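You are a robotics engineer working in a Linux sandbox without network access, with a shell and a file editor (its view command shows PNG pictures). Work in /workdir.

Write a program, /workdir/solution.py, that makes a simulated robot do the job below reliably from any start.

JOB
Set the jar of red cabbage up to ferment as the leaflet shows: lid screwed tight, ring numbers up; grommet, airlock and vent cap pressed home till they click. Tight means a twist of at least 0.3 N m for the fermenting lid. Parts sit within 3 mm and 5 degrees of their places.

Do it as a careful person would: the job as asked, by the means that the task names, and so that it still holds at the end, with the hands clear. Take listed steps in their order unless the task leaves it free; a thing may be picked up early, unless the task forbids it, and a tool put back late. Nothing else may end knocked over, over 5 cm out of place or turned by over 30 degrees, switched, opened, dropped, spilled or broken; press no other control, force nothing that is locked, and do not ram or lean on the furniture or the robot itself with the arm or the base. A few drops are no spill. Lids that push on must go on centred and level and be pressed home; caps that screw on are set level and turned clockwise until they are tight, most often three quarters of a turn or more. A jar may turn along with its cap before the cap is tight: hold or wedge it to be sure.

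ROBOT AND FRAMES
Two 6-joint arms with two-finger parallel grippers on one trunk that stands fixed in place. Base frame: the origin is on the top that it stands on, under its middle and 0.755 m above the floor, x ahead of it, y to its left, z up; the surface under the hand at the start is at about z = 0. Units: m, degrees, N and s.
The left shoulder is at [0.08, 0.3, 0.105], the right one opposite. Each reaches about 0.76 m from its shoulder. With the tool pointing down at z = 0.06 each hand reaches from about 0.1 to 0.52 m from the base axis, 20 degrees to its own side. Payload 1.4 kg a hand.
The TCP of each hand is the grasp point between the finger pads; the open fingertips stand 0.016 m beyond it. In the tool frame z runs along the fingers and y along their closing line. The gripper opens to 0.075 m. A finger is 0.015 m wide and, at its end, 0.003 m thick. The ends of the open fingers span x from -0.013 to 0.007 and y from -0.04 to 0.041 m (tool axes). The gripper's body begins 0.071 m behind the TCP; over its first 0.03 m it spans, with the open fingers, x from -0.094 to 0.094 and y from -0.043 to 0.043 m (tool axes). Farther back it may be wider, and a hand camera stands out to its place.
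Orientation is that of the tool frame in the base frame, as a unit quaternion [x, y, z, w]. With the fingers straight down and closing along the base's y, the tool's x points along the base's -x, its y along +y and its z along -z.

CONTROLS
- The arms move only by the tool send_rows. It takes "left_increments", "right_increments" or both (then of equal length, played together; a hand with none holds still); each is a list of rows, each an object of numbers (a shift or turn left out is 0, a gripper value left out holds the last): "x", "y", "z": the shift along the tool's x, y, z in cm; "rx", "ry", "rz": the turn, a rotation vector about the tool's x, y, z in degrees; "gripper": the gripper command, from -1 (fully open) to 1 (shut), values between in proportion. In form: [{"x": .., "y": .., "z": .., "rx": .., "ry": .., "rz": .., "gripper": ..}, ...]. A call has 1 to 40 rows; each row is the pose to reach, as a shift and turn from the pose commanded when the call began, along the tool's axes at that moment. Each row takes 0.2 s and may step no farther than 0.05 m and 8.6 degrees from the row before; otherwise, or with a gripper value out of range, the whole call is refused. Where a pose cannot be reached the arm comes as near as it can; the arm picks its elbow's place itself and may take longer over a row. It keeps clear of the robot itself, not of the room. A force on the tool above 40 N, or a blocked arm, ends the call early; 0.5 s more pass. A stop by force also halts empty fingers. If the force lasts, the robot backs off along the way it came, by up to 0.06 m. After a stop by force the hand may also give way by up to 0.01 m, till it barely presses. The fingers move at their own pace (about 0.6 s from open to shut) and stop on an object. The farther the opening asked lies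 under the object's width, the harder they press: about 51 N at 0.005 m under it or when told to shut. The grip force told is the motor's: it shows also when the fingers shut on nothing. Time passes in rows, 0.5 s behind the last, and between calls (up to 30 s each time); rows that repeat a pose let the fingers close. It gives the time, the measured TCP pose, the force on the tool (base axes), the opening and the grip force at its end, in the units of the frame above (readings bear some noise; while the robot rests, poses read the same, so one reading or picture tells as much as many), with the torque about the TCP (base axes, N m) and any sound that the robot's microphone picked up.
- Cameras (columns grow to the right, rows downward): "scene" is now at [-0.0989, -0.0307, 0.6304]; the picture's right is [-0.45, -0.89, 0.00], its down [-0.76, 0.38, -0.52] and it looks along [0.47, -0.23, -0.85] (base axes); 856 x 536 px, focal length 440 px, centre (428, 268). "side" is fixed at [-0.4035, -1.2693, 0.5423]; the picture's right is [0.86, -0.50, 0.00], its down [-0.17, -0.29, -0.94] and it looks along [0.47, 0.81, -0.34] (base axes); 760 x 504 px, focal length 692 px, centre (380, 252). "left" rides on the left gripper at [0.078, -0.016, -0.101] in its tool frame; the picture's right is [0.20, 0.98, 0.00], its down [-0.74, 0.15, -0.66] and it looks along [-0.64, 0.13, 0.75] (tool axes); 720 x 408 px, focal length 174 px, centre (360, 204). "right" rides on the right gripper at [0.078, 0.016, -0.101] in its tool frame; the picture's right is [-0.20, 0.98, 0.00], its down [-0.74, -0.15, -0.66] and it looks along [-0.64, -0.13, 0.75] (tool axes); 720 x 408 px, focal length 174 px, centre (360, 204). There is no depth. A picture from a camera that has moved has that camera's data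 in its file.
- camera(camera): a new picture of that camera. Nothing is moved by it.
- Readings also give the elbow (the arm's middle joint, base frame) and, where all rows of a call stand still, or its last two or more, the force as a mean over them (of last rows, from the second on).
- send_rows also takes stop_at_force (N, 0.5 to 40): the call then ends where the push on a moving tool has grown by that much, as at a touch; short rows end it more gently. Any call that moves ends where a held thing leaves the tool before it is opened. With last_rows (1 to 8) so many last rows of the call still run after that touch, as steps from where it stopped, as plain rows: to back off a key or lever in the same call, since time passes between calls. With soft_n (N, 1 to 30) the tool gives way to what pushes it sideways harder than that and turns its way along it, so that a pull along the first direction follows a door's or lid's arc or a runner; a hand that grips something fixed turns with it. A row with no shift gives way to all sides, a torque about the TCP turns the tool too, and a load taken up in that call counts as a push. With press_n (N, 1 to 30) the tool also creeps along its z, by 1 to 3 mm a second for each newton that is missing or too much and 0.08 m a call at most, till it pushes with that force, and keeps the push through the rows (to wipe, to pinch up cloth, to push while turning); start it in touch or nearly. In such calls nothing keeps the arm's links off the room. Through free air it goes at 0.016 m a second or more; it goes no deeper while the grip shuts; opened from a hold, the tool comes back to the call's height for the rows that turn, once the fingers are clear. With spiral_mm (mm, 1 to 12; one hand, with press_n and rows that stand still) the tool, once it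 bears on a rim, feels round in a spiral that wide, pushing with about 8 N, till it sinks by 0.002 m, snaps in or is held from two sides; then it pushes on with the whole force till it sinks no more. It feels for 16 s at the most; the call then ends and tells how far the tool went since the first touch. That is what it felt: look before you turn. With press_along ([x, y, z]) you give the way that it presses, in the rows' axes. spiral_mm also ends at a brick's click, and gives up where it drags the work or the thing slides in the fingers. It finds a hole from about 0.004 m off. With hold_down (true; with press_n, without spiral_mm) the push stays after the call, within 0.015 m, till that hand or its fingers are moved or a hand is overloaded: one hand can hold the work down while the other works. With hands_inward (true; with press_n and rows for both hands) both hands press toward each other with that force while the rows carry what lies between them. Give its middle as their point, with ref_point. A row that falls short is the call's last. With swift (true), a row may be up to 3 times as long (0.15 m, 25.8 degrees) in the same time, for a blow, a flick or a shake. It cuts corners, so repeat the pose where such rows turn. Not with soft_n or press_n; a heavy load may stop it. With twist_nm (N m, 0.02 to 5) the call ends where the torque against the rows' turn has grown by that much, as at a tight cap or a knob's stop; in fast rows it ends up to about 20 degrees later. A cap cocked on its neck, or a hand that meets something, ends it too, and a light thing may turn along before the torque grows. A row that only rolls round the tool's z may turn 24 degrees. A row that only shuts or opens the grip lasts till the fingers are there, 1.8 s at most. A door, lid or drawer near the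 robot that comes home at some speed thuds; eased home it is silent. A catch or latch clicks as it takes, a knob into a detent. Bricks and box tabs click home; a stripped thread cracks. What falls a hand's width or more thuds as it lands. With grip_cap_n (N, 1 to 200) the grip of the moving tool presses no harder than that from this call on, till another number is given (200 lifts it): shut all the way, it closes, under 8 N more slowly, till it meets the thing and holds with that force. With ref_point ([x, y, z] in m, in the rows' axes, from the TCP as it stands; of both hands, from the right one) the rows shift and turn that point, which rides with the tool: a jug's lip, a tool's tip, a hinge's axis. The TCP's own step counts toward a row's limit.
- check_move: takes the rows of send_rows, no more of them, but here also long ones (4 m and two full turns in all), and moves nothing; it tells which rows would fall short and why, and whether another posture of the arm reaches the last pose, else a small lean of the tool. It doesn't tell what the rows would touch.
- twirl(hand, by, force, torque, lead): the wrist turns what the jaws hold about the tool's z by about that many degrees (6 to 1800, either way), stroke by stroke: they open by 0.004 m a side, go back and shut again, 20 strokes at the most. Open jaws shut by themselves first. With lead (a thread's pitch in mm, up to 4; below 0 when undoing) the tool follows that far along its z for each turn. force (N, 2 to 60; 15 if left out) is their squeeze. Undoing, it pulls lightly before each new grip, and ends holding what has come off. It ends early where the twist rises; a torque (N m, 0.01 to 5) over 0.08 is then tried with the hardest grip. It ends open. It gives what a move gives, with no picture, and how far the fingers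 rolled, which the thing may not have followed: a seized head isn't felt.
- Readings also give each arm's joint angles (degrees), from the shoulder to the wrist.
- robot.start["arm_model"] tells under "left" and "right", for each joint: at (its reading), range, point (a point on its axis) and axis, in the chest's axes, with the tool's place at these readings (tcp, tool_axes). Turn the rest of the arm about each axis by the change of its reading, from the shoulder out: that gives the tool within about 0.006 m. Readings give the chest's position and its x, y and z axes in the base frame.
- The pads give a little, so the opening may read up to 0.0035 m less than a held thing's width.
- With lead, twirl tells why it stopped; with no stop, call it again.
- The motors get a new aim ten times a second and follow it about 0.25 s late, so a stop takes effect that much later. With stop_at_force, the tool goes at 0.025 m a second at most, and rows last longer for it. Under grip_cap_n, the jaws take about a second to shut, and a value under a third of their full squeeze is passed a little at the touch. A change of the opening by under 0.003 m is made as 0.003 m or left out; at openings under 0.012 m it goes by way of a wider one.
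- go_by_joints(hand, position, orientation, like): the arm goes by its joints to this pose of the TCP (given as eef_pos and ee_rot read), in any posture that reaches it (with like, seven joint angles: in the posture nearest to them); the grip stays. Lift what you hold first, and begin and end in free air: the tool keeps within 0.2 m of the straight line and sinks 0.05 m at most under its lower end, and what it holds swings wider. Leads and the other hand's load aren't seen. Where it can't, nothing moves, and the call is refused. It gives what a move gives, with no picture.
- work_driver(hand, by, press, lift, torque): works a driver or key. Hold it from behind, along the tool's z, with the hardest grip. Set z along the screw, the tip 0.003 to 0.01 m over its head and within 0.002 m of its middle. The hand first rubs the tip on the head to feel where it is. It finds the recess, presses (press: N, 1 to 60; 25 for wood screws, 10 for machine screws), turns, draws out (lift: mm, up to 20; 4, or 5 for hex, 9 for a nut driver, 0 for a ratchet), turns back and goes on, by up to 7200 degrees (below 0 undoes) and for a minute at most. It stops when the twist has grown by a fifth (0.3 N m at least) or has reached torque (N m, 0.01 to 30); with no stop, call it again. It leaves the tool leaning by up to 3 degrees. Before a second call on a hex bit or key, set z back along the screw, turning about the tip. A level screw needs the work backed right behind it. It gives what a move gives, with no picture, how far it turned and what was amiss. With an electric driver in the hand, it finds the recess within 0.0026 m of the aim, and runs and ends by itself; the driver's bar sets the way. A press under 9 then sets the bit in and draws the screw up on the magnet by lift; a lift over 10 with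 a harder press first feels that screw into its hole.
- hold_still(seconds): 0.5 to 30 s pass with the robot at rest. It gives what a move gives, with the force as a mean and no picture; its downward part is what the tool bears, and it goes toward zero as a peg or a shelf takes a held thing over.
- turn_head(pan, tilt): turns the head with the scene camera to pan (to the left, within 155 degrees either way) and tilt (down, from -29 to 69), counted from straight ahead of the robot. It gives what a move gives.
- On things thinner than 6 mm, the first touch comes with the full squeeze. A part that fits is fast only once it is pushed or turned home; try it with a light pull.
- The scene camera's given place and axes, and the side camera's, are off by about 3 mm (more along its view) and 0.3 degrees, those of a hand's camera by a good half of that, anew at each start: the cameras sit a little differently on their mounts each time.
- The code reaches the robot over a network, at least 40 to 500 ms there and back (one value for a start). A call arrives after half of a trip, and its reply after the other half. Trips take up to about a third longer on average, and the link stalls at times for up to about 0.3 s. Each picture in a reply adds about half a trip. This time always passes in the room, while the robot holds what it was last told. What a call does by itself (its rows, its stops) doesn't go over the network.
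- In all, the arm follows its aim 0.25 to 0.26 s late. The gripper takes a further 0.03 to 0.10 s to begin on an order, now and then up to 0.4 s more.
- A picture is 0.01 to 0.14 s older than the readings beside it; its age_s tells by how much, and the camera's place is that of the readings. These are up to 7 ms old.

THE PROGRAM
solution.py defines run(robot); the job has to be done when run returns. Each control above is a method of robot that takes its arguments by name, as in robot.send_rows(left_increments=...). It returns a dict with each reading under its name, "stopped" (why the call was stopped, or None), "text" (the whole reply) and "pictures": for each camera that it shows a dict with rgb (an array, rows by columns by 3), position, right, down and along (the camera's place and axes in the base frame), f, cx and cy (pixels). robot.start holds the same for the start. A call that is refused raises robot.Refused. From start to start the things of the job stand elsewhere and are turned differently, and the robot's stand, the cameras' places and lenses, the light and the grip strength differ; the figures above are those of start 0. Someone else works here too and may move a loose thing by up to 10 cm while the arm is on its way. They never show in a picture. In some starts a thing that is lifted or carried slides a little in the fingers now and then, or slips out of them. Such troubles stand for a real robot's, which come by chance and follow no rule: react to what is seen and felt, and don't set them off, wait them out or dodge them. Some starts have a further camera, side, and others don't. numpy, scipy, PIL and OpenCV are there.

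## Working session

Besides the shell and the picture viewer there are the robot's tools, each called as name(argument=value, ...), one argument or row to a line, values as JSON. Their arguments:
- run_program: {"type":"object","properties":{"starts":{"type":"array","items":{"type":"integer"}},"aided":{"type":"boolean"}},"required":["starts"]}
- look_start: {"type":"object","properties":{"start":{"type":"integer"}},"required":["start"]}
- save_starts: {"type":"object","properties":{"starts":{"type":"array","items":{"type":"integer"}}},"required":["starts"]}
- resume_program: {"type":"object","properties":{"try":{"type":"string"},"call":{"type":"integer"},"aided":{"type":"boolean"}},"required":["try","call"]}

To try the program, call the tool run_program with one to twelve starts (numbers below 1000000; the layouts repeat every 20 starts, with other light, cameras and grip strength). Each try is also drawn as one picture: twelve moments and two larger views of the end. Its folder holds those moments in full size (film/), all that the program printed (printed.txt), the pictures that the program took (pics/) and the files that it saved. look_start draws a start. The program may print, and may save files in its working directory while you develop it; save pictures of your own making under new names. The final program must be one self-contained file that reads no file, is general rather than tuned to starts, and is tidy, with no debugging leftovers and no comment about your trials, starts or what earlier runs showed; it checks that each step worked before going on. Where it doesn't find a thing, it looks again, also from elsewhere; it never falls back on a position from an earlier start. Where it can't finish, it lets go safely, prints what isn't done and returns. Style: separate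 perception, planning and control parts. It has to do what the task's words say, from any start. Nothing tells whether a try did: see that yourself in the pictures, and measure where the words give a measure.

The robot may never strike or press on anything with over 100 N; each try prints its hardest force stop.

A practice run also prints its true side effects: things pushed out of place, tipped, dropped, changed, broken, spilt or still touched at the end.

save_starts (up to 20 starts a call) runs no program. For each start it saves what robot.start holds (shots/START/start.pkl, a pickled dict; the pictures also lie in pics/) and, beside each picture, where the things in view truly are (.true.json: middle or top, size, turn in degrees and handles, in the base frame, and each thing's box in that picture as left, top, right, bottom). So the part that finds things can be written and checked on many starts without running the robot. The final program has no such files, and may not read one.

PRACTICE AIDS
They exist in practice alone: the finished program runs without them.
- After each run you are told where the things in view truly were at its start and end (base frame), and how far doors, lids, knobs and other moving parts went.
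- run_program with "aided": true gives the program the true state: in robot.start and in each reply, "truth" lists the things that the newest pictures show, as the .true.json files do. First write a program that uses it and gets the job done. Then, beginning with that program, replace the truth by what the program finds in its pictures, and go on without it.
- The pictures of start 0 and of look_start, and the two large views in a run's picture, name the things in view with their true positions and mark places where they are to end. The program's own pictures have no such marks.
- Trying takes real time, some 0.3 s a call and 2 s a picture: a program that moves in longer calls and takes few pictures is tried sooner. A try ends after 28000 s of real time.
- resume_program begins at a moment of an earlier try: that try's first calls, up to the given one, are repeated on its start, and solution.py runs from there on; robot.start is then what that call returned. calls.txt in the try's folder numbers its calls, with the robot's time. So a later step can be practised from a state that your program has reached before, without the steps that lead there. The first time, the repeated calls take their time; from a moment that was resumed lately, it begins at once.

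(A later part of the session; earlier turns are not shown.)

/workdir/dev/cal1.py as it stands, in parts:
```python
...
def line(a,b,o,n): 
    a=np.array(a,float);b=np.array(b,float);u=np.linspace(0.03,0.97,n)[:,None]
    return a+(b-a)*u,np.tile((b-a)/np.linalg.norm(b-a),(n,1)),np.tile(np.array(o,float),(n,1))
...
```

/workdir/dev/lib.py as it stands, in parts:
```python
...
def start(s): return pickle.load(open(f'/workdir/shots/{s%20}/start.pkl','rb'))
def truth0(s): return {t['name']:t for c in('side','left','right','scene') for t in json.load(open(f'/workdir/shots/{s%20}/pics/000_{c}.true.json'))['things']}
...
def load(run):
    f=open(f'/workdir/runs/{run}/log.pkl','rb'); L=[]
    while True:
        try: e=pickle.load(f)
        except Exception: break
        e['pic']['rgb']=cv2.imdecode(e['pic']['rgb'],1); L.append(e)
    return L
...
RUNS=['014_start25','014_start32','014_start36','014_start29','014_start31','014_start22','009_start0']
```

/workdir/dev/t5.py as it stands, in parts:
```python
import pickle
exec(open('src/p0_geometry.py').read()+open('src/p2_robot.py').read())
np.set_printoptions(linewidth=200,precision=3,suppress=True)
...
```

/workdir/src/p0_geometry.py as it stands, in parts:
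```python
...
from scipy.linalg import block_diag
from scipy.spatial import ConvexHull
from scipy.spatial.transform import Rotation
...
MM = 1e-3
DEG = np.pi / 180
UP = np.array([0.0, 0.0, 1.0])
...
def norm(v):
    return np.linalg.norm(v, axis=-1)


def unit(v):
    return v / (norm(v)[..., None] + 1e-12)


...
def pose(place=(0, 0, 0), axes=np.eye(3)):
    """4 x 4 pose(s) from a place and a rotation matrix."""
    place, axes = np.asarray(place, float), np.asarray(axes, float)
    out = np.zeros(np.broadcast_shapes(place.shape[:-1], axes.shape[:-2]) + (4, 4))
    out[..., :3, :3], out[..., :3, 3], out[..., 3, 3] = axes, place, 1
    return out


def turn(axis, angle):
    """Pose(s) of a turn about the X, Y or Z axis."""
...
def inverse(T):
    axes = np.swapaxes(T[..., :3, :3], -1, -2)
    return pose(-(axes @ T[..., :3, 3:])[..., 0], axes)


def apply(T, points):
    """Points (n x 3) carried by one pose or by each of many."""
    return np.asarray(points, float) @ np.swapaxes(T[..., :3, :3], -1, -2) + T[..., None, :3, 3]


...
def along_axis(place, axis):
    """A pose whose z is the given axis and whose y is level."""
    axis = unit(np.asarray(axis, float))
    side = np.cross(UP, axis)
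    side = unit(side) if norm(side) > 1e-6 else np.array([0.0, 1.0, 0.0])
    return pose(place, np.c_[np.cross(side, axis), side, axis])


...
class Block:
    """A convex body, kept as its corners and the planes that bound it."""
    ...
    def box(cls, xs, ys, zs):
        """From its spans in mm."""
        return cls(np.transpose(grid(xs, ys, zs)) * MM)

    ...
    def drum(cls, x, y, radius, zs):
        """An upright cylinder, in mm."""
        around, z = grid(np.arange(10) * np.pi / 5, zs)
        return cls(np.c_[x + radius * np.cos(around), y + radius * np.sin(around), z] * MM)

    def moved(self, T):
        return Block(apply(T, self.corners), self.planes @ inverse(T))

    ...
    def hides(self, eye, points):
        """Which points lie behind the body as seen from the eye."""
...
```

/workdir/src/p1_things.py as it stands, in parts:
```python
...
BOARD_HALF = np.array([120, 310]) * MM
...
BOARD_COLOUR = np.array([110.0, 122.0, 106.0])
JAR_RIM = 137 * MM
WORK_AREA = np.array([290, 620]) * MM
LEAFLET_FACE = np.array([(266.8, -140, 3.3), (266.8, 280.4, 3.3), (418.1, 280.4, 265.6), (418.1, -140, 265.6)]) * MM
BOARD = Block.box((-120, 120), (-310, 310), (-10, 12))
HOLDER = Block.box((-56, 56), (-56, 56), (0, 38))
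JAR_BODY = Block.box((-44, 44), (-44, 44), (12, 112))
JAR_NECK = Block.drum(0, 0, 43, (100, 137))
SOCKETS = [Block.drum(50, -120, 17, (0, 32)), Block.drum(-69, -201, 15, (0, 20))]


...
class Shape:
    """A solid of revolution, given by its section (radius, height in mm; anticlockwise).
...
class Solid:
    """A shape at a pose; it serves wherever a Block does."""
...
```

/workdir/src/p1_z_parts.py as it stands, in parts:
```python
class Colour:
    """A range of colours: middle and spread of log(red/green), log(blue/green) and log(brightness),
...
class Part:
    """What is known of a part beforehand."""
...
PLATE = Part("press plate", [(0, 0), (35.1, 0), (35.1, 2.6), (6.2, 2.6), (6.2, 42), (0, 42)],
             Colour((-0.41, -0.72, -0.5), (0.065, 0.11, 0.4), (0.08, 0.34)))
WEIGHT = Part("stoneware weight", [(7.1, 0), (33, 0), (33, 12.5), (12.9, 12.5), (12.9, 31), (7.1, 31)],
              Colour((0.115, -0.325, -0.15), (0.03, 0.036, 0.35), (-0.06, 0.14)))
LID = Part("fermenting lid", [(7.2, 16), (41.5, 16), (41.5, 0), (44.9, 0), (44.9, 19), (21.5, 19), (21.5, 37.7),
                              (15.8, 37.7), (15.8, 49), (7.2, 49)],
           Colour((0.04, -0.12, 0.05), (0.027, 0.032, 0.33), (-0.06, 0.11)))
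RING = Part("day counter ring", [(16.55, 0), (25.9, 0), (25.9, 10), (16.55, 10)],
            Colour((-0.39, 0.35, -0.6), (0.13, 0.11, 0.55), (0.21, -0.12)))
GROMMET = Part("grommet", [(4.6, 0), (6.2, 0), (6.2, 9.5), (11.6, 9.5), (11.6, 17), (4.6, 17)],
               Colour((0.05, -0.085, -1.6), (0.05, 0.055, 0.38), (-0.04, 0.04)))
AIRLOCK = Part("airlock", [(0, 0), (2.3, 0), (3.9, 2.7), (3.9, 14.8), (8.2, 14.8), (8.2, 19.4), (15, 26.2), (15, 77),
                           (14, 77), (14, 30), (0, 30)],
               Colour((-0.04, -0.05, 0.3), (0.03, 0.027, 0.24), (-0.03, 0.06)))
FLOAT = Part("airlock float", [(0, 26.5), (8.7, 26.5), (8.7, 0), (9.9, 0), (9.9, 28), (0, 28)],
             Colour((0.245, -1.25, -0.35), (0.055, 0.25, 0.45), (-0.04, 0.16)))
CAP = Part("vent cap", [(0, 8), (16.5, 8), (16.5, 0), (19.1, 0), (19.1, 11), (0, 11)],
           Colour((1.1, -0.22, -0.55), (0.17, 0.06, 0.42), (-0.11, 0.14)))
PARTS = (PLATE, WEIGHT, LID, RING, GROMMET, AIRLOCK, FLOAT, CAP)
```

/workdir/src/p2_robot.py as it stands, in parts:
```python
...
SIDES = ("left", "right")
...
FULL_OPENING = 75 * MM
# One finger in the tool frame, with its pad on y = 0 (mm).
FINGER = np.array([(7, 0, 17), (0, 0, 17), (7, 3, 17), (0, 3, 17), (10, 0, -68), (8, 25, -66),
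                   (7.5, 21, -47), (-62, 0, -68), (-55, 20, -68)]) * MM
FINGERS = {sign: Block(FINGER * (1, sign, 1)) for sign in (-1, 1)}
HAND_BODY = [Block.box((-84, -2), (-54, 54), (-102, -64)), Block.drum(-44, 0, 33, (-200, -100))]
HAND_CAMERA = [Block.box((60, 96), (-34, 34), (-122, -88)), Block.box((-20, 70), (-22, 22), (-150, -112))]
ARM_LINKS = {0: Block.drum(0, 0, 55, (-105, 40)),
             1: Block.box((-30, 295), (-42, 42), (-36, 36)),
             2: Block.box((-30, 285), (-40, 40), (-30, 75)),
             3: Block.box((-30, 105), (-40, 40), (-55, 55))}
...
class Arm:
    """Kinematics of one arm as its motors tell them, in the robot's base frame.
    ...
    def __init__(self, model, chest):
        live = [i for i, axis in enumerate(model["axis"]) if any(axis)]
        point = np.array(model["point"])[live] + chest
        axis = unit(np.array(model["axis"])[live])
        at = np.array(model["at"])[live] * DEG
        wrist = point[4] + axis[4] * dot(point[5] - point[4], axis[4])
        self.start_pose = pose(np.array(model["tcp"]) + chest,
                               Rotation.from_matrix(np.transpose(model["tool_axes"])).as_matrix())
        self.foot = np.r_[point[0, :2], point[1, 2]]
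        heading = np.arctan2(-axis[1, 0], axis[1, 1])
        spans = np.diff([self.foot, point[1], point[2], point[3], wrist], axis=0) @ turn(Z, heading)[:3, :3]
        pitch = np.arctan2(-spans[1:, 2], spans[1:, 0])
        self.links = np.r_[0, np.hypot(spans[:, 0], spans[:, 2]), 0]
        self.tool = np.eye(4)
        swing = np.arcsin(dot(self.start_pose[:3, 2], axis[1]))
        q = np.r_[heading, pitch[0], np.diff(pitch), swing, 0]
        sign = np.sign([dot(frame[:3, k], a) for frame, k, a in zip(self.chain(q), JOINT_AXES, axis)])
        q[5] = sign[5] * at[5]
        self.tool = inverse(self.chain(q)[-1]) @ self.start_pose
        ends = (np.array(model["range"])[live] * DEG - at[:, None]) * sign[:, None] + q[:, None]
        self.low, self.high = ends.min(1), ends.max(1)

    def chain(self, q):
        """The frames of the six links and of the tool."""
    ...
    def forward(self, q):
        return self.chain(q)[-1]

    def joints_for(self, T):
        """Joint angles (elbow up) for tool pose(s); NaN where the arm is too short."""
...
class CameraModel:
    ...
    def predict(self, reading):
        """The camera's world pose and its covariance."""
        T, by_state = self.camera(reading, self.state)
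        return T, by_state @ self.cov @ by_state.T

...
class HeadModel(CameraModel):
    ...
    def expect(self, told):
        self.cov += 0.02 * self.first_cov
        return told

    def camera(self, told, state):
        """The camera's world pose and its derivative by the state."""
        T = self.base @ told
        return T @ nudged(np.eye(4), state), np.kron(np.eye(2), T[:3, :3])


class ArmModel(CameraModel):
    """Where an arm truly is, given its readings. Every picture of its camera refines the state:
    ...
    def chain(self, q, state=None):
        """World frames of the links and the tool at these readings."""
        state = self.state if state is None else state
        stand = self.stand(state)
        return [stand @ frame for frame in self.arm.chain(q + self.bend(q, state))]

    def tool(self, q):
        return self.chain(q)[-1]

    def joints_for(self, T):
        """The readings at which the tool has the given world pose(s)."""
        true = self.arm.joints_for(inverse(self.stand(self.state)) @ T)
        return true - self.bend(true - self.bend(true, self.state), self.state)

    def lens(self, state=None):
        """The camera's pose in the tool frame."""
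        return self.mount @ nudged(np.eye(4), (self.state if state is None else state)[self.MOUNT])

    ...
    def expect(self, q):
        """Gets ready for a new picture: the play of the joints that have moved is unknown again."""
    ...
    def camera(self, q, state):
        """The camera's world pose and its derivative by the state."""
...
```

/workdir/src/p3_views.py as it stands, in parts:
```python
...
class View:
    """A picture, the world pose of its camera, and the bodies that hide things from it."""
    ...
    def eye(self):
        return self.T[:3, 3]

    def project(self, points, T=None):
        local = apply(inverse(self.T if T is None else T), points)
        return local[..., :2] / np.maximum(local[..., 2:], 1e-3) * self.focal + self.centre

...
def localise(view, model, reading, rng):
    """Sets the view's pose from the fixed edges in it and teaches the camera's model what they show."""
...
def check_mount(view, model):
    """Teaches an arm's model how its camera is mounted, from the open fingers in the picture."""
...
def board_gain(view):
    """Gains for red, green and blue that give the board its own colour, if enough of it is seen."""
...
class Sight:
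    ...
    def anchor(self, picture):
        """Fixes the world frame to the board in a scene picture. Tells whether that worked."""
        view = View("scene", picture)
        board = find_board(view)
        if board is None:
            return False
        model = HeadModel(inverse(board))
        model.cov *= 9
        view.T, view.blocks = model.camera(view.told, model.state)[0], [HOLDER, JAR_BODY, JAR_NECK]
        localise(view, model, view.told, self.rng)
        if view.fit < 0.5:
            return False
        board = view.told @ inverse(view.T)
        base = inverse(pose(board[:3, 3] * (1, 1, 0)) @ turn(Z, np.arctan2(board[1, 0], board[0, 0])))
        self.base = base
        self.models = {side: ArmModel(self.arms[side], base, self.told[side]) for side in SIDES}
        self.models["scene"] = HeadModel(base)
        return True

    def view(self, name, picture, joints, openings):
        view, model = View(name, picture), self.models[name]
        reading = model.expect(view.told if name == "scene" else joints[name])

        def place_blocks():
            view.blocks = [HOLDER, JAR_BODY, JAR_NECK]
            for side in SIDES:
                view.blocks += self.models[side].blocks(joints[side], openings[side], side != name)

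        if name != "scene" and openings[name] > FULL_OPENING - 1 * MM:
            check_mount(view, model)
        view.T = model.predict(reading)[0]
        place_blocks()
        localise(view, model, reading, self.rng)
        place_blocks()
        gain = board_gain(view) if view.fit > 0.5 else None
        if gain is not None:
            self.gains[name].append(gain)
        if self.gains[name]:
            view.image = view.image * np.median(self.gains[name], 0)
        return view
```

View /workdir/v/a.png

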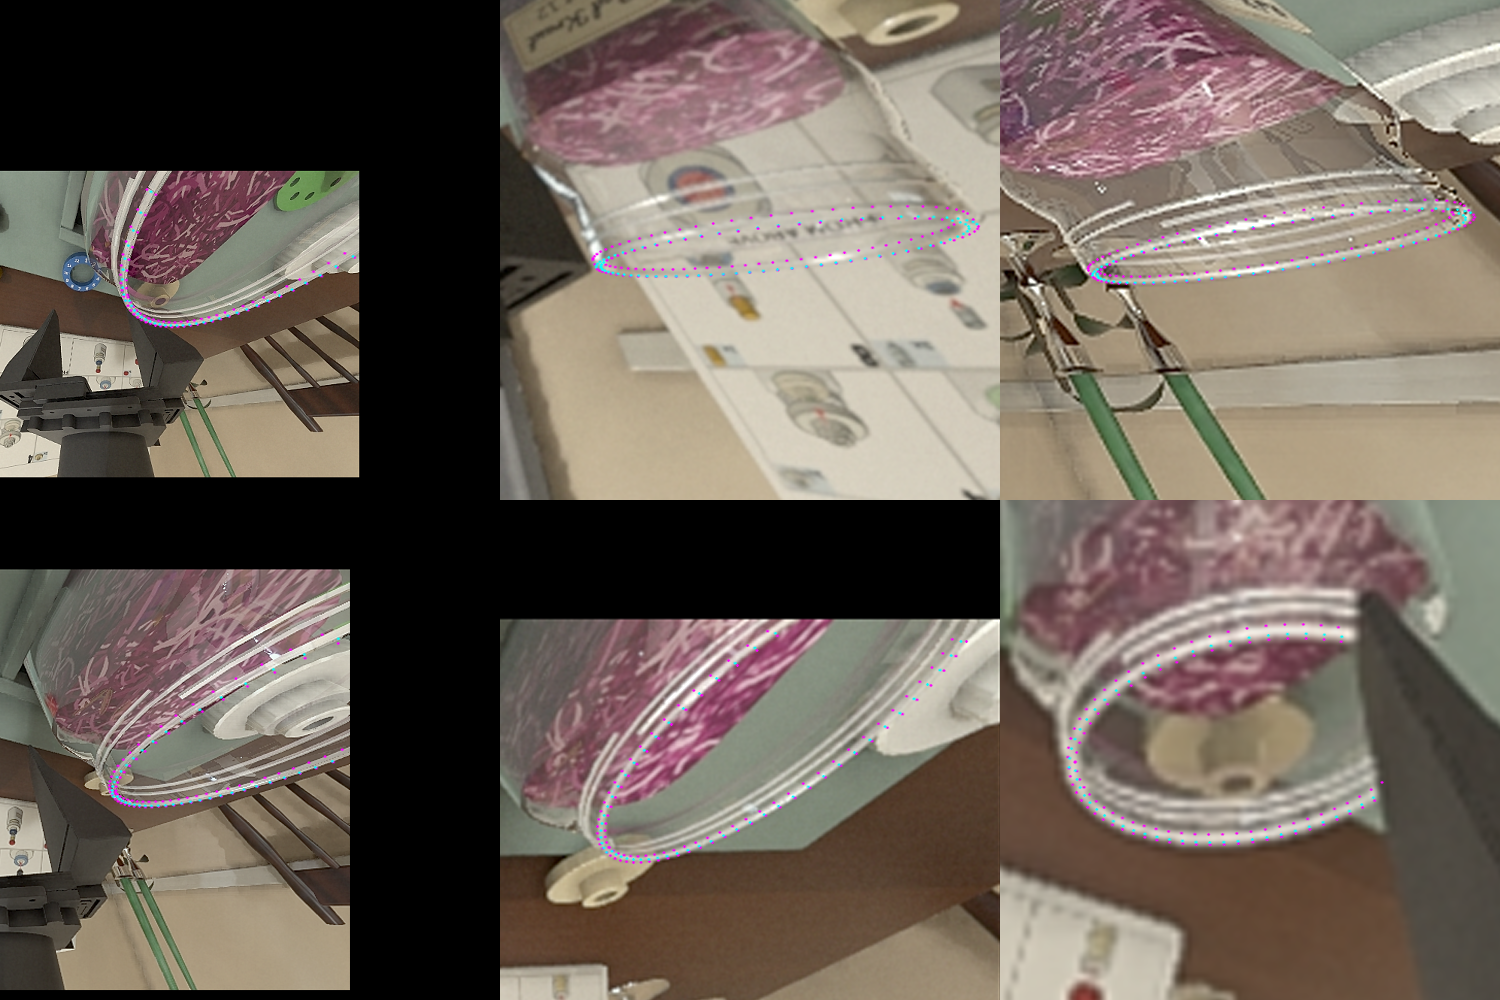

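```bash
cd /workdir && python3 - <<'E'
s=open('src/p1_things.py').read()
s=s.replace('''JAR_BODY = Block.box((-44, 44), (-44, 44), (12, 112))
JAR_NECK = Block.drum(0, 0, 43, (100, 137))
SOCKETS = [Block.drum(50, -120, 17, (0, 32)), Block.drum(-69, -201, 15, (0, 20))]
''','''CABBAGE = Block.box((-44, 44), (-44, 44), (12, 95))
GLASS = Block.drum(0, 0, 50, (90, 138))
SOCKETS = [Block.drum(50, -120, 17, (0, 32)), Block.drum(-69, -201, 15, (0, 20))]
BACKDROP = [Block.box((258, 700), (-900, 900), (0, 130)), Block.box((300, 700), (-900, 900), (0, 450))]
HEAD_POST = Block.drum(-20, 0, 70, (0, 700))
''')
s=s.replace('JAR_RIM = 137 * MM\n','JAR_RIM = 136 * MM\n')
open('src/p1_things.py','w').write(s)

s=open('src/p1_z_parts.py').read()
s+='''JAR = Part("jar", [(38.1, 0), (39.6, 0), (39.6, 2.2), (38.1, 2.2)],
           Colour((0.02, -0.09, 0.15), (0.07, 0.05, 0.3), (0, 0.05)))
JAR_WALL = Solid(Shape([(37.5, 0), (54, 0), (54, 20), (41, 28), (40, 42), (37.5, 42)]), pose((0, 0, 116 * MM)))


class Step:
    """How a part is held and where it goes. Heights are in mm: `tips` is that of the fingertips
    over the part's foot; `entry` and `seat` are those of its foot over the foot of its base, where
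    the two begin to overlap and where it is home. `play` is how well it has to be centred."""

    def __init__(self, part, width, tips, leans, squeeze, base, entry, seat, play, finish):
        self.part, self.base, self.finish = part, base, finish
        self.leans, self.squeeze = np.array(leans) * DEG, squeeze
        self.width, self.tips, self.entry, self.seat, self.play = np.array([width, tips, entry, seat, play]) * MM

    def goal(self, base_pose, height):
        """The part's pose with its foot at a height over the foot of its base."""
        return base_pose @ pose((0, 0, height + (self.part.shape.height - self.base.shape.height) / 2))

    def offset(self, base_pose, part_pose):
        """Where the part's foot is, in the axes of its base and from the foot of that."""
        foot = apply(inverse(base_pose) @ part_pose, [(0, 0, -self.part.shape.height / 2)])[0]
        return foot + (0, 0, self.base.shape.height / 2)


LEAFLET = (
    Step(PLATE, 12.4, 24, (15, 8, 22, 0, 30), 30, JAR, 2.2, -36, 1.0, "set"),
    Step(WEIGHT, 25.8, 16, (15, 8, 22, 0, 30), 50, PLATE, 42, 2.6, 0.5, "set"),
    Step(LID, 43, 22, (12, 18, 6, 25), 50, JAR, 2.2, -13.8, 0.6, "screw"),
    Step(RING, 51.8, 2, (18, 12, 25, 6, 32), 25, LID, 49, 37.7, 0.45, "set"),
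    Step(GROMMET, 23.2, 10.5, (18, 12, 25, 6, 32), 30, LID, 49, 39.5, 0.5, "click"),
    Step(AIRLOCK, 30, 42, (), 30, GROMMET, 17, 2.2, 0.9, "click"),
    Step(FLOAT, 19.8, 14, (30, 24, 36, 18), 15, AIRLOCK, 77, 40, 1.2, "drop"),
    Step(CAP, 38.2, 2, (30, 24, 36, 18), 25, AIRLOCK, 77, 69, 0.6, "click"),
)
'''
open('src/p1_z_parts.py','w').write(s)

s=open('src/p2_robot.py').read()
s=s.replace('''FINGER = np.array([(7, 0, 17), (0, 0, 17), (7, 3, 17), (0, 3, 17), (10, 0, -68), (8, 25, -66),
                   (7.5, 21, -47), (-62, 0, -68), (-55, 20, -68)]) * MM''','''FINGER = np.array([(7, 0, 16), (-3, 0, 16), (7, 3, 16), (-3, 3, 16), (9.5, 0, -2), (10, 0, -68), (9.5, 25, -66),
                   (9.5, 19, -47), (-13, 0, 5), (-64, 0, -68), (-55, 20, -68)]) * MM''')
s=s.replace('''        self.low, self.high = ends.min(1), ends.max(1)
''','''        self.low, self.high = ends.min(1), ends.max(1)
        self.low[2] = max(self.low[2], 12 * DEG)
''')
open('src/p2_robot.py','w').write(s)

s=open('src/p3_views.py').read()
s=s.replace('view.blocks = model.camera(view.told, model.state)[0], [HOLDER, JAR_BODY, JAR_NECK]','view.blocks = model.predict(view.told)[0], [HOLDER, CABBAGE, GLASS]')
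a=s.index('    def view(self, name, picture'); b=s.index('        gain = board_gain(view)')
s=s[:a]+'''    def view(self, name, picture, joints, openings, things=()):
        view, model = View(name, picture), self.models[name]
        reading = model.expect(view.told if name == "scene" else joints[name])

        def opaque():
            arms = [self.models[side].blocks(joints[side], openings[side], side != name) for side in SIDES]
            return [HOLDER, CABBAGE, *arms[0], *arms[1]]

        if name != "scene" and openings[name] > FULL_OPENING - 1 * MM:
            check_mount(view, model)
        view.blocks = [*opaque(), GLASS, *things]
        localise(view, model, reading, self.rng)
'''+s[b:]
s=s.replace('''            view.image = view.image * np.median(self.gains[name], 0)
''','''            view.image = view.image * np.median(self.gains[name], 0)
        view.blocks = opaque()
''')
open('src/p3_views.py','w').write(s)
E
cat > src/p5_plan.py <<'E'


# ======================================================================================
# Planning
# ======================================================================================

TRAVEL_GAP = 22 * MM
HOVER = 65 * MM
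TURNS = np.arange(72) * 5 * DEG
SIDE_LEANS = np.array([75, 65, 85, 55, 95, 110, -75, -65, -85, -55, -95, -110]) * DEG


def skin(block, spacing):
    """Points on the edges of a block and across its faces."""
    a, b = block.corners[np.array([(t[i - 1], t[i]) for t in ConvexHull(block.corners).simplices for i in range(3)]).T]
    points = np.concatenate([block.corners] + [np.linspace(p, q, int(norm(q - p) / spacing) + 2) for p, q in zip(a, b)])
    first = np.unique(np.round(points / spacing), axis=0, return_index=True)[1]
    return points[np.union1d(first, np.arange(len(block.corners)))]


class Body:
    """An arm with its hand, and what that holds, as points that must keep clear of things."""

    FINGER = np.concatenate([points[(points[:, 2] > -12 * MM) == tip] for points, tip in
                             ((skin(FINGERS[1], 4 * MM), True), (skin(FINGERS[1], 12 * MM), False))])
    HAND = np.concatenate([skin(block, 24 * MM) for block in HAND_BODY + HAND_CAMERA])
    LINKS = {i: points[points[:, 0] > (0.1 if i == 1 else -1)]
             for i, points in ((i, skin(ARM_LINKS[i], 45 * MM)) for i in (1, 2, 3))}

    def __init__(self, model, opening, held=None):
        self.model = model
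        finger = self.FINGER + (0, opening / 2, 0)
        exact = np.concatenate([finger, finger * (1, -1, 1)] + ([held.corners] if held else []))
        self.points = np.concatenate([exact, self.HAND])
        self.pads = np.repeat([0, 6 * MM, 10 * MM], [len(exact), len(self.HAND), sum(map(len, self.LINKS.values()))])

    def gaps(self, q, obstacles):
        """For each posture, the gap to the table and to each obstacle, as far as it is small."""
        frames = self.model.chain(np.atleast_2d(q))
        points = np.concatenate([apply(frames[-1], self.points)] + [apply(frames[i], p) for i, p in self.LINKS.items()], 1)
        lows, highs, far = points.min(1), points.max(1), 40 * MM
        gaps = np.full((len(points), len(obstacles) + 1), far - 10 * MM)
        gaps[:, -1] = np.minimum(gaps[:, -1], (points[..., 2] - self.pads).min(1))
        for k, obstacle in enumerate(obstacles):
            low, high = obstacle.corners.min(0) - far, obstacle.corners.max(0) + far
            close = np.flatnonzero(((lows < high) & (highs > low)).all(1))
            i, j = np.nonzero(((points[close] > low) & (points[close] < high)).all(-1))
            np.minimum.at(gaps[:, k], close[i], obstacle.distance(points[close[i], j]) - self.pads[j])
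        return gaps

    def cost(self, poses, obstacles, least_gap=0.5 * MM):
        """How awkward each series of tool poses is, by nearness to joint limits and obstacles."""
        q = self.model.joints_for(poses)
        margin = self.model.arm.margin(q).min(1)
        cost, able = np.full(len(q), np.inf), margin > 2.5 * DEG
        if able.any():
            gaps = self.gaps(q[able].reshape(-1, 6), obstacles).reshape(able.sum(), q.shape[1], -1).min(1)
            crowding = np.exp(-np.maximum(gaps, 0) / (5 * MM)).sum(1)
            cost[able] = np.where(gaps.min(1) > least_gap, 2 * crowding + 2 * np.exp(-margin[able] / (8 * DEG)), np.inf)
        return cost + 0.3 * np.square(np.nan_to_num(q[:, 0, 4:])).sum(1)


def between(arm, a, b, spacing):
    """Postures on the straight way from one to another, evenly and closely enough to check."""
    tools = arm.forward(np.linspace(a, b, 8))
    length = max(norm(np.diff(tools[:, :3, 3], axis=0)).sum(), 0.13 * np.abs(b - a).max())
    return np.linspace(a, b, int(length / spacing) + 2)


def route(body, start, goal, obstacles, rng):
    """Postures between which the arm can go straight from start to goal, or None."""
    arm = body.model.arm
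    nodes = np.array([start, goal])
    needs = np.minimum(TRAVEL_GAP, body.gaps(nodes, obstacles) - 2 * MM)

    def clear(i, j):
        need = np.min([needs[k] for k in (i, j) if k < 2] + [np.full(needs.shape[1], TRAVEL_GAP)], 0)
        return (body.gaps(between(arm, nodes[i], nodes[j], 12 * MM), obstacles) >= need).all()

    if clear(0, 1):
        return nodes
    for spread in (15, 30, 45):
        share = np.clip(rng.uniform(-0.3, 1.3, (300, 1)), 0, 1)
        tried = start + share * (goal - start) + rng.normal(size=(300, 6)) * spread * DEG * (1, 1, 1, 1, 0.5, 0.5)
        tried = tried[arm.margin(tried) > 4 * DEG]
        nodes = np.concatenate([nodes[:2], tried[body.gaps(tried, obstacles).min(1) > TRAVEL_GAP + 5 * MM][:70]])
        lengths = norm((nodes[:, None] - nodes) * (1, 1, 1, 0.7, 0.5, 0.3)) + 0.1
        checked = set()
        for _ in range(120):
            before = dijkstra(lengths, indices=0, return_predecessors=True)[1]
            if before[1] < 0:
                break
            way = [1]
            while way[0]:
                way.insert(0, before[way[0]])
            for i, j in zip(way, way[1:]):
                if (i, j) not in checked and not clear(i, j):
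                    lengths[i, j] = lengths[j, i] = np.inf
                    break
                checked.add((i, j))
            else:
                return nodes[way]
    return None


def hold_of(step, lean):
    """A part's pose in the tool frame when the fingers meet its axis at a lean."""
    down = np.array([np.sin(lean), 0, np.cos(lean)])
    touch = np.array([2, 0, 10] if abs(lean) < 45 * DEG else [2, 0, 7]) * MM
    height = step.tips + ((FINGER[:5] - touch) @ down).max()
    return pose(touch + down * (height - step.part.shape.height / 2)) @ turn(Y, np.pi + lean)


def tool_for(part_pose, hold, like):
    """The tool pose that gives a held part a pose, turned about the part's axis to be most like another."""
    rest = inverse(part_pose) @ like @ hold
    return part_pose @ turn(Z, np.arctan2(rest[1, 0] - rest[0, 1], rest[0, 0] + rest[1, 1])) @ inverse(hold)


def backed(tool, distance):
    """Tool pose(s) lifted as straight up as can be without a shift along the fingers' closing line."""
    closing = tool[..., :3, 1]
    return pose(tool[..., :3, 3] + distance * unit(UP - closing * closing[..., 2:]), tool[..., :3, :3])


def opening_for(step, room):
    return min(FULL_OPENING, step.width + room)


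class Grasp:
    """A way to take a part: by which hand, how it then lies in the hand, and the tool's pose."""

    def __init__(self, side, hold, tool, opening, cost):
        self.side, self.hold, self.tool, self.opening, self.cost = side, hold, tool, opening, cost


def best_grasp(side, model, step, hold, part_pose, obstacles):
    """The least awkward turn about a resting part's axis from which to take it with a given hold."""
    tools = part_pose @ turn(Z, TURNS) @ inverse(hold)
    tools = tools[tools[:, 2, 2] < -0.6]
    options = [Grasp(side, hold, None, None, np.inf)]
    for room, surcharge in ((18 * MM, 0), (9 * MM, 0.7)) if len(tools) else ():
        opening = opening_for(step, room)
        cost = Body(model, opening).cost(np.stack([backed(tools, d) for d in (0, 20 * MM, HOVER)], 1), obstacles)
        cost = cost + surcharge + 4 * np.square(tools[:, 2, 1])
        options.append(Grasp(side, hold, tools[cost.argmin()], opening, cost.min()))
    return min(options, key=lambda grasp: grasp.cost)


def deepest(step):
    """How far down the fingers take a part."""
    return step.entry - (step.tips - 3 * MM) if step.finish == "drop" else step.seat


def clockwise_runs(able):
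    """For each of the turns, how many of the next ones clockwise are possible."""
    runs = np.zeros(len(able))
    for _ in range(len(able)):
        runs = np.where(able, np.roll(runs, 1) + 1, 0)
    return runs


def best_placing(model, step, hold, base_pose, obstacles):
    """The tool pose with which a held part is best brought home, and what that costs."""
    heights = (deepest(step), step.entry + 14 * MM)
    tools = np.stack([step.goal(base_pose, h) @ turn(Z, TURNS) @ inverse(hold) for h in heights], 1)
    cost = Body(model, opening_for(step, 8 * MM)).cost(tools, obstacles, -0.5 * MM)
    if step.finish == "screw":
        runs = np.minimum(clockwise_runs(np.isfinite(cost)) * TURNS[1], 200 * DEG)
        cost = np.where(runs > 60 * DEG, 0.3 * cost + 200 * DEG - runs, np.inf)
    return tools[cost.argmin(), 0], cost.min()


def plan_transfer(models, step, part_pose, base_pose, obstacles_for):
    """The best grasp of a part after which it can be put in its place, or None."""
    lying = abs(part_pose[2, 2]) < 0.6
    grasps = []
    for side in SIDES:
        obstacles = obstacles_for(side)
        for rank, lean in enumerate(SIDE_LEANS if lying else step.leans):
            hold = hold_of(step, lean)
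            grasp = best_grasp(side, models[side], step, hold, part_pose, obstacles + [Solid(step.part.shape, part_pose)])
            if np.isfinite(grasp.cost):
                grasp.cost += 0.15 * rank + best_placing(models[side], step, hold, base_pose, obstacles)[1]
                grasps.append(grasp)
    return min((grasp for grasp in grasps if np.isfinite(grasp.cost)), key=lambda grasp: grasp.cost, default=None)


def vantages(model, lens, points, other_eye, hiding, obstacles, rng):
    """Postures, best first, from which a hand's camera sees some points well and from another
    side than the other eye does. The lens is any view of that camera."""
    count, middle = 12000, points.mean(0)
    around, up, distance = (rng.uniform(*span, count) for span in ((-np.pi, np.pi), (8 * DEG, 35 * DEG), (0.11, 0.22)))
    eyes = middle + distance[:, None] * np.c_[np.cos(up) * np.cos(around), np.cos(up) * np.sin(around), np.sin(up)]
    q = rng.uniform(-1, 1, (count, 6)) * (0, 0, 0, 45, 60, 100) * DEG + (0, 0, 0, 55 * DEG, 0, 0)
    q[:, 0] = model.joints_for(pose(middle) @ model.arm.forward(np.zeros(6)) * 0 + pose(middle, turn(Y, 2.4)[:3, :3]))[0]
    cameras = pose(eyes, (model.chain(np.nan_to_num(q))[-1] @ model.lens())[:, :3, :3])
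    at = lens.project(points, cameras)
    ahead = apply(inverse(cameras), [middle])[:, 0]
    q = model.joints_for(cameras @ inverse(model.lens()))
    good = ((at > 15) & (at < lens.size - 15)).all((1, 2)) & (ahead[:, 2] > 0.05) & (model.arm.margin(q) > 6 * DEG)
    across = np.abs(np.cross(unit((eyes - middle) * (1, 1, 0)), unit((other_eye - middle) * (1, 1, 0)))[:, 2])
    worth = good * across / (distance + 0.05) / np.sqrt(np.abs(unit(ahead)[:, 2]))
    best = np.argsort(-worth)[:min(good.sum(), 500)]
    best = best[Body(model, FULL_OPENING).gaps(q[best], obstacles).min(1) > TRAVEL_GAP][:60] if len(best) else best
    for i in best:
        blocks = hiding + model.blocks(q[i], FULL_OPENING, False)
        worth[i] *= np.mean(~np.any([block.hides(eyes[i], points) for block in blocks], 0)) ** 2
    return q[best[np.argsort(-worth[best])]]


def standing(model, side, heading, reach, height, lean, roll=0, swing=0):
    """A posture by the tool's heading inward from its shoulder, its reach, height and lean (degrees)."""
    inward = DEG if side == "right" else -DEG
    place = model.arm.foot * (1, 1, 0) + (reach * np.cos(heading * inward), reach * np.sin(heading * inward), height)
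    return model.arm.joints_for(pose(place) @ turn(Z, (heading + swing) * inward) @ turn(Y, np.pi - lean * DEG)
                                @ turn(Z, roll * inward))
E
python3 - <<'E'
s=open('/workdir/src/p5_plan.py').read()
s=s.replace("    q[:, 0] = model.joints_for(pose(middle) @ model.arm.forward(np.zeros(6)) * 0 + pose(middle, turn(Y, 2.4)[:3, :3]))[0]\n","    q[:, 0] = np.arctan2(*(apply(inverse(model.base), [middle])[0] - model.arm.foot)[1::-1])\n").replace("model.chain(np.nan_to_num(q))","model.chain(q)")
open('/workdir/src/p5_plan.py','w').write(s)
g=open('/workdir/src/p0_geometry.py').read().replace('from scipy.spatial import ConvexHull','from scipy.sparse.csgraph import dijkstra\nfrom scipy.spatial import ConvexHull'); open('/workdir/src/p0_geometry.py','w').write(g)
E
cat > dev/t18.py <<'E'
from lib import *
def true_pose(t,b):
    c=np.array(t['centre'])-b; tilt=t['tilt']*DEG
    if tilt>1: return along_axis(c,np.r_[np.sin(tilt)*np.array([np.cos(t['yaw']*DEG),np.sin(t['yaw']*DEG)])*SIGN,np.cos(tilt)])
    be=np.abs(c[:2])-BOARD_HALF; return along_axis(c,UP*np.cos(tilt)+np.eye(3)[be.argmax()]*np.sign(c)*np.sin(tilt))
SIGN=-1
def world(s):
    st=start(s); t=truth0(s); b=np.array(t['fermenting board']['centre'])*(1,1,0); base=pose(-b)
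    models={h:ArmModel(Arm(st['arm_model'][h],np.array([0,0,.105])),base,View(h,st['pictures'][h]).told) for h in SIDES}
    return st,base,models,{p:true_pose(t[p.name],b) for p in PARTS if p.name in t}
if __name__=='__main__':
  P=pickle.load(open('dev/poses.pkl','rb'))
  for run in RUNS: T=P[run,'airlock']; print(round(np.arctan2(T[1,2],T[0,2])/DEG),truth0(int(run.split('start')[1]))['airlock']['yaw'],end='; ')
  print(len(Body.FINGER),len(Body.HAND),[len(p) for p in Body.LINKS.values()])
  for s in map(int,sys.argv[1:]):
    st,base,models,loose=world(s); stack={JAR:pose((0,0,JAR_RIM))}; line=f'{s:2d}'; t0=time.time()
    for step in LEAFLET:
        T=loose.pop(step.part,None)
        obs=[BOARD,HOLDER,CABBAGE,JAR_WALL,*SOCKETS,*BACKDROP,HEAD_POST.moved(base)]+[Solid(p.shape,x) for p,x in (*loose.items(),*stack.items())]
        g=None if T is None else plan_transfer(models,step,T,stack[step.base],lambda side:obs)
        line+=' %s:'%step.part.name.split()[-1][:2]+('%s%4d c%.1f o%d'%(g.side[0],round(np.arctan2(-g.hold[0,2],-g.hold[2,2])/DEG),g.cost,(g.opening-step.width)*1e3+.5) if g else '------NONE----')
        stack[step.part]=step.goal(stack[step.base],step.seat)
    print(line,'%.0fs'%(time.time()-t0),flush=True)
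E
time python3 dev/t18.py 0 1 2
```

```text
-144 39.0; 162 -17.0; -137 -48.0; -135 134.0; -152 117.0; 95 -110.0; 11 -76.0; 106 133 [37, 70, 32]
 0 pl:r  30 c2.1 o18 we:r  22 c4.3 o18 li:r  25 c3.4 o18 ri:r  25 c2.6 o18 gr:r  32 c6.2 o18 ai:r -65 c3.6 o18 fl:r  36 c2.7 o18 ca:r  36 c3.9 o18 2s
 1 pl:r  22 c1.2 o18 we:l  22 c2.9 o18 li:l  25 c4.1 o18 ri:r  25 c2.8 o18 gr:r  25 c4.3 o18 ai:r  95 c2.3 o18 fl:r  36 c2.7 o18 ca:r  30 c3.1 o18 2s
 2 pl:l  30 c1.9 o18 we:l  22 c2.6 o18 li:l  25 c3.5 o18 ri:r  25 c2.9 o18 gr:r  25 c4.3 o18 ai:r  85 c2.0 o18 fl:l  36 c2.4 o18 ca:r  36 c3.2 o18 3s
real	0m7.656s
user	0m7.624s
sys	0m0.184s
```

```bash
cd /workdir && ls -la src dev && wc -l src/*.py
```

```text
dev:
total 712
drwxr-xr-x  2 agent agent   4096 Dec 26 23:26 .
drwxr-xr-x 10 agent agent   4096 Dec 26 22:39 ..
-rw-r--r--  1 agent agent   4329 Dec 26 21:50 base0.py
-rwxr-xr-x  1 agent agent    183 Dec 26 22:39 build.sh
-rw-r--r--  1 agent agent 546651 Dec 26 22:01 cal1.pkl
-rw-r--r--  1 agent agent   5670 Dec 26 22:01 cal1.py
-rw-r--r--  1 agent agent   2431 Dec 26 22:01 cal2.py
-rw-r--r--  1 agent agent   2292 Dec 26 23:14 calcol.py
-rw-r--r--  1 agent agent   1724 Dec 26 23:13 calfin.py
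-rw-r--r--  1 agent agent   3203 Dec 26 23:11 calsec.py
-rw-r--r--  1 agent agent   1142 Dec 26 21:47 e1.py
-rw-r--r--  1 agent agent   1555 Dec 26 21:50 e2.py
-rw-r--r--  1 agent agent   1335 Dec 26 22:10 e3.py
-rw-r--r--  1 agent agent    938 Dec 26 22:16 e4.py
-rw-r--r--  1 agent agent   2113 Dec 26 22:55 e5.py
-rw-r--r--  1 agent agent   1139 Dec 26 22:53 e6.py
-rw-r--r--  1 agent agent    539 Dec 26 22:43 e_common.py
-rw-r--r--  1 agent agent   1265 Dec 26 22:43 hooks.py
-rw-r--r--  1 agent agent   2742 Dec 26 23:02 lib.py
-rw-r--r--  1 agent agent    619 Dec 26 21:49 mont.py
-rw-r--r--  1 agent agent   9477 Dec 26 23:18 poses.pkl
-rw-r--r--  1 agent agent    616 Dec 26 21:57 t1.py
-rw-r--r--  1 agent agent   1447 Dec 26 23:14 t10.py
-rw-r--r--  1 agent agent    865 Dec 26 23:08 t11.py
-rw-r--r--  1 agent agent    417 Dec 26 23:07 t12.py
-rw-r--r--  1 agent agent   1551 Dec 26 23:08 t13.py
-rw-r--r--  1 agent agent    666 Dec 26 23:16 t14.py
-rw-r--r--  1 agent agent   1053 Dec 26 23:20 t15.py
-rw-r--r--  1 agent agent    614 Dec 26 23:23 t16.py
-rw-r--r--  1 agent agent    575 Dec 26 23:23 t17.py
-rw-r--r--  1 agent agent   1697 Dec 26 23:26 t18.py
-rw-r--r--  1 agent agent    516 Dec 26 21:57 t2.py
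-rw-r--r--  1 agent agent   1866 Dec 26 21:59 t3.py
-rw-r--r--  1 agent agent   1078 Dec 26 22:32 t4.py
-rw-r--r--  1 agent agent   1079 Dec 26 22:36 t5.py
-rw-r--r--  1 agent agent   1528 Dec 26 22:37 t6.py
-rw-r--r--  1 agent agent    896 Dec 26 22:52 t7.py
-rw-r--r--  1 agent agent   1265 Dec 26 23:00 t8.py
-rw-r--r--  1 agent agent   1804 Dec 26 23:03 t9.py
-rw-r--r--  1 agent agent   4590 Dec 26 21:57 vis0.py

src:
total 92
drwxr-xr-x  2 agent agent  4096 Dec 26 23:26 .
drwxr-xr-x 10 agent agent  4096 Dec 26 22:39 ..
-rw-r--r--  1 agent agent  4850 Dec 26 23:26 p0_geometry.py
-rw-r--r--  1 agent agent  7818 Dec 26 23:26 p1_things.py
-rw-r--r--  1 agent agent  4666 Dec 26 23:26 p1_z_parts.py
-rw-r--r--  1 agent agent 11133 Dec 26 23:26 p2_robot.py
-rw-r--r--  1 agent agent 12895 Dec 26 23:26 p3_views.py
-rw-r--r--  1 agent agent 11670 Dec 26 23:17 p4_parts.py
-rw-r--r--  1 agent agent 11367 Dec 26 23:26 p5_plan.py
-rw-r--r--  1 agent agent  6273 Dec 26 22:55 p6_control.py
  148 src/p0_geometry.py
  145 src/p1_things.py
   84 src/p1_z_parts.py
  232 src/p2_robot.py
  266 src/p3_views.py
  228 src/p4_parts.py
  217 src/p5_plan.py
  140 src/p6_control.py
 1460 total
```

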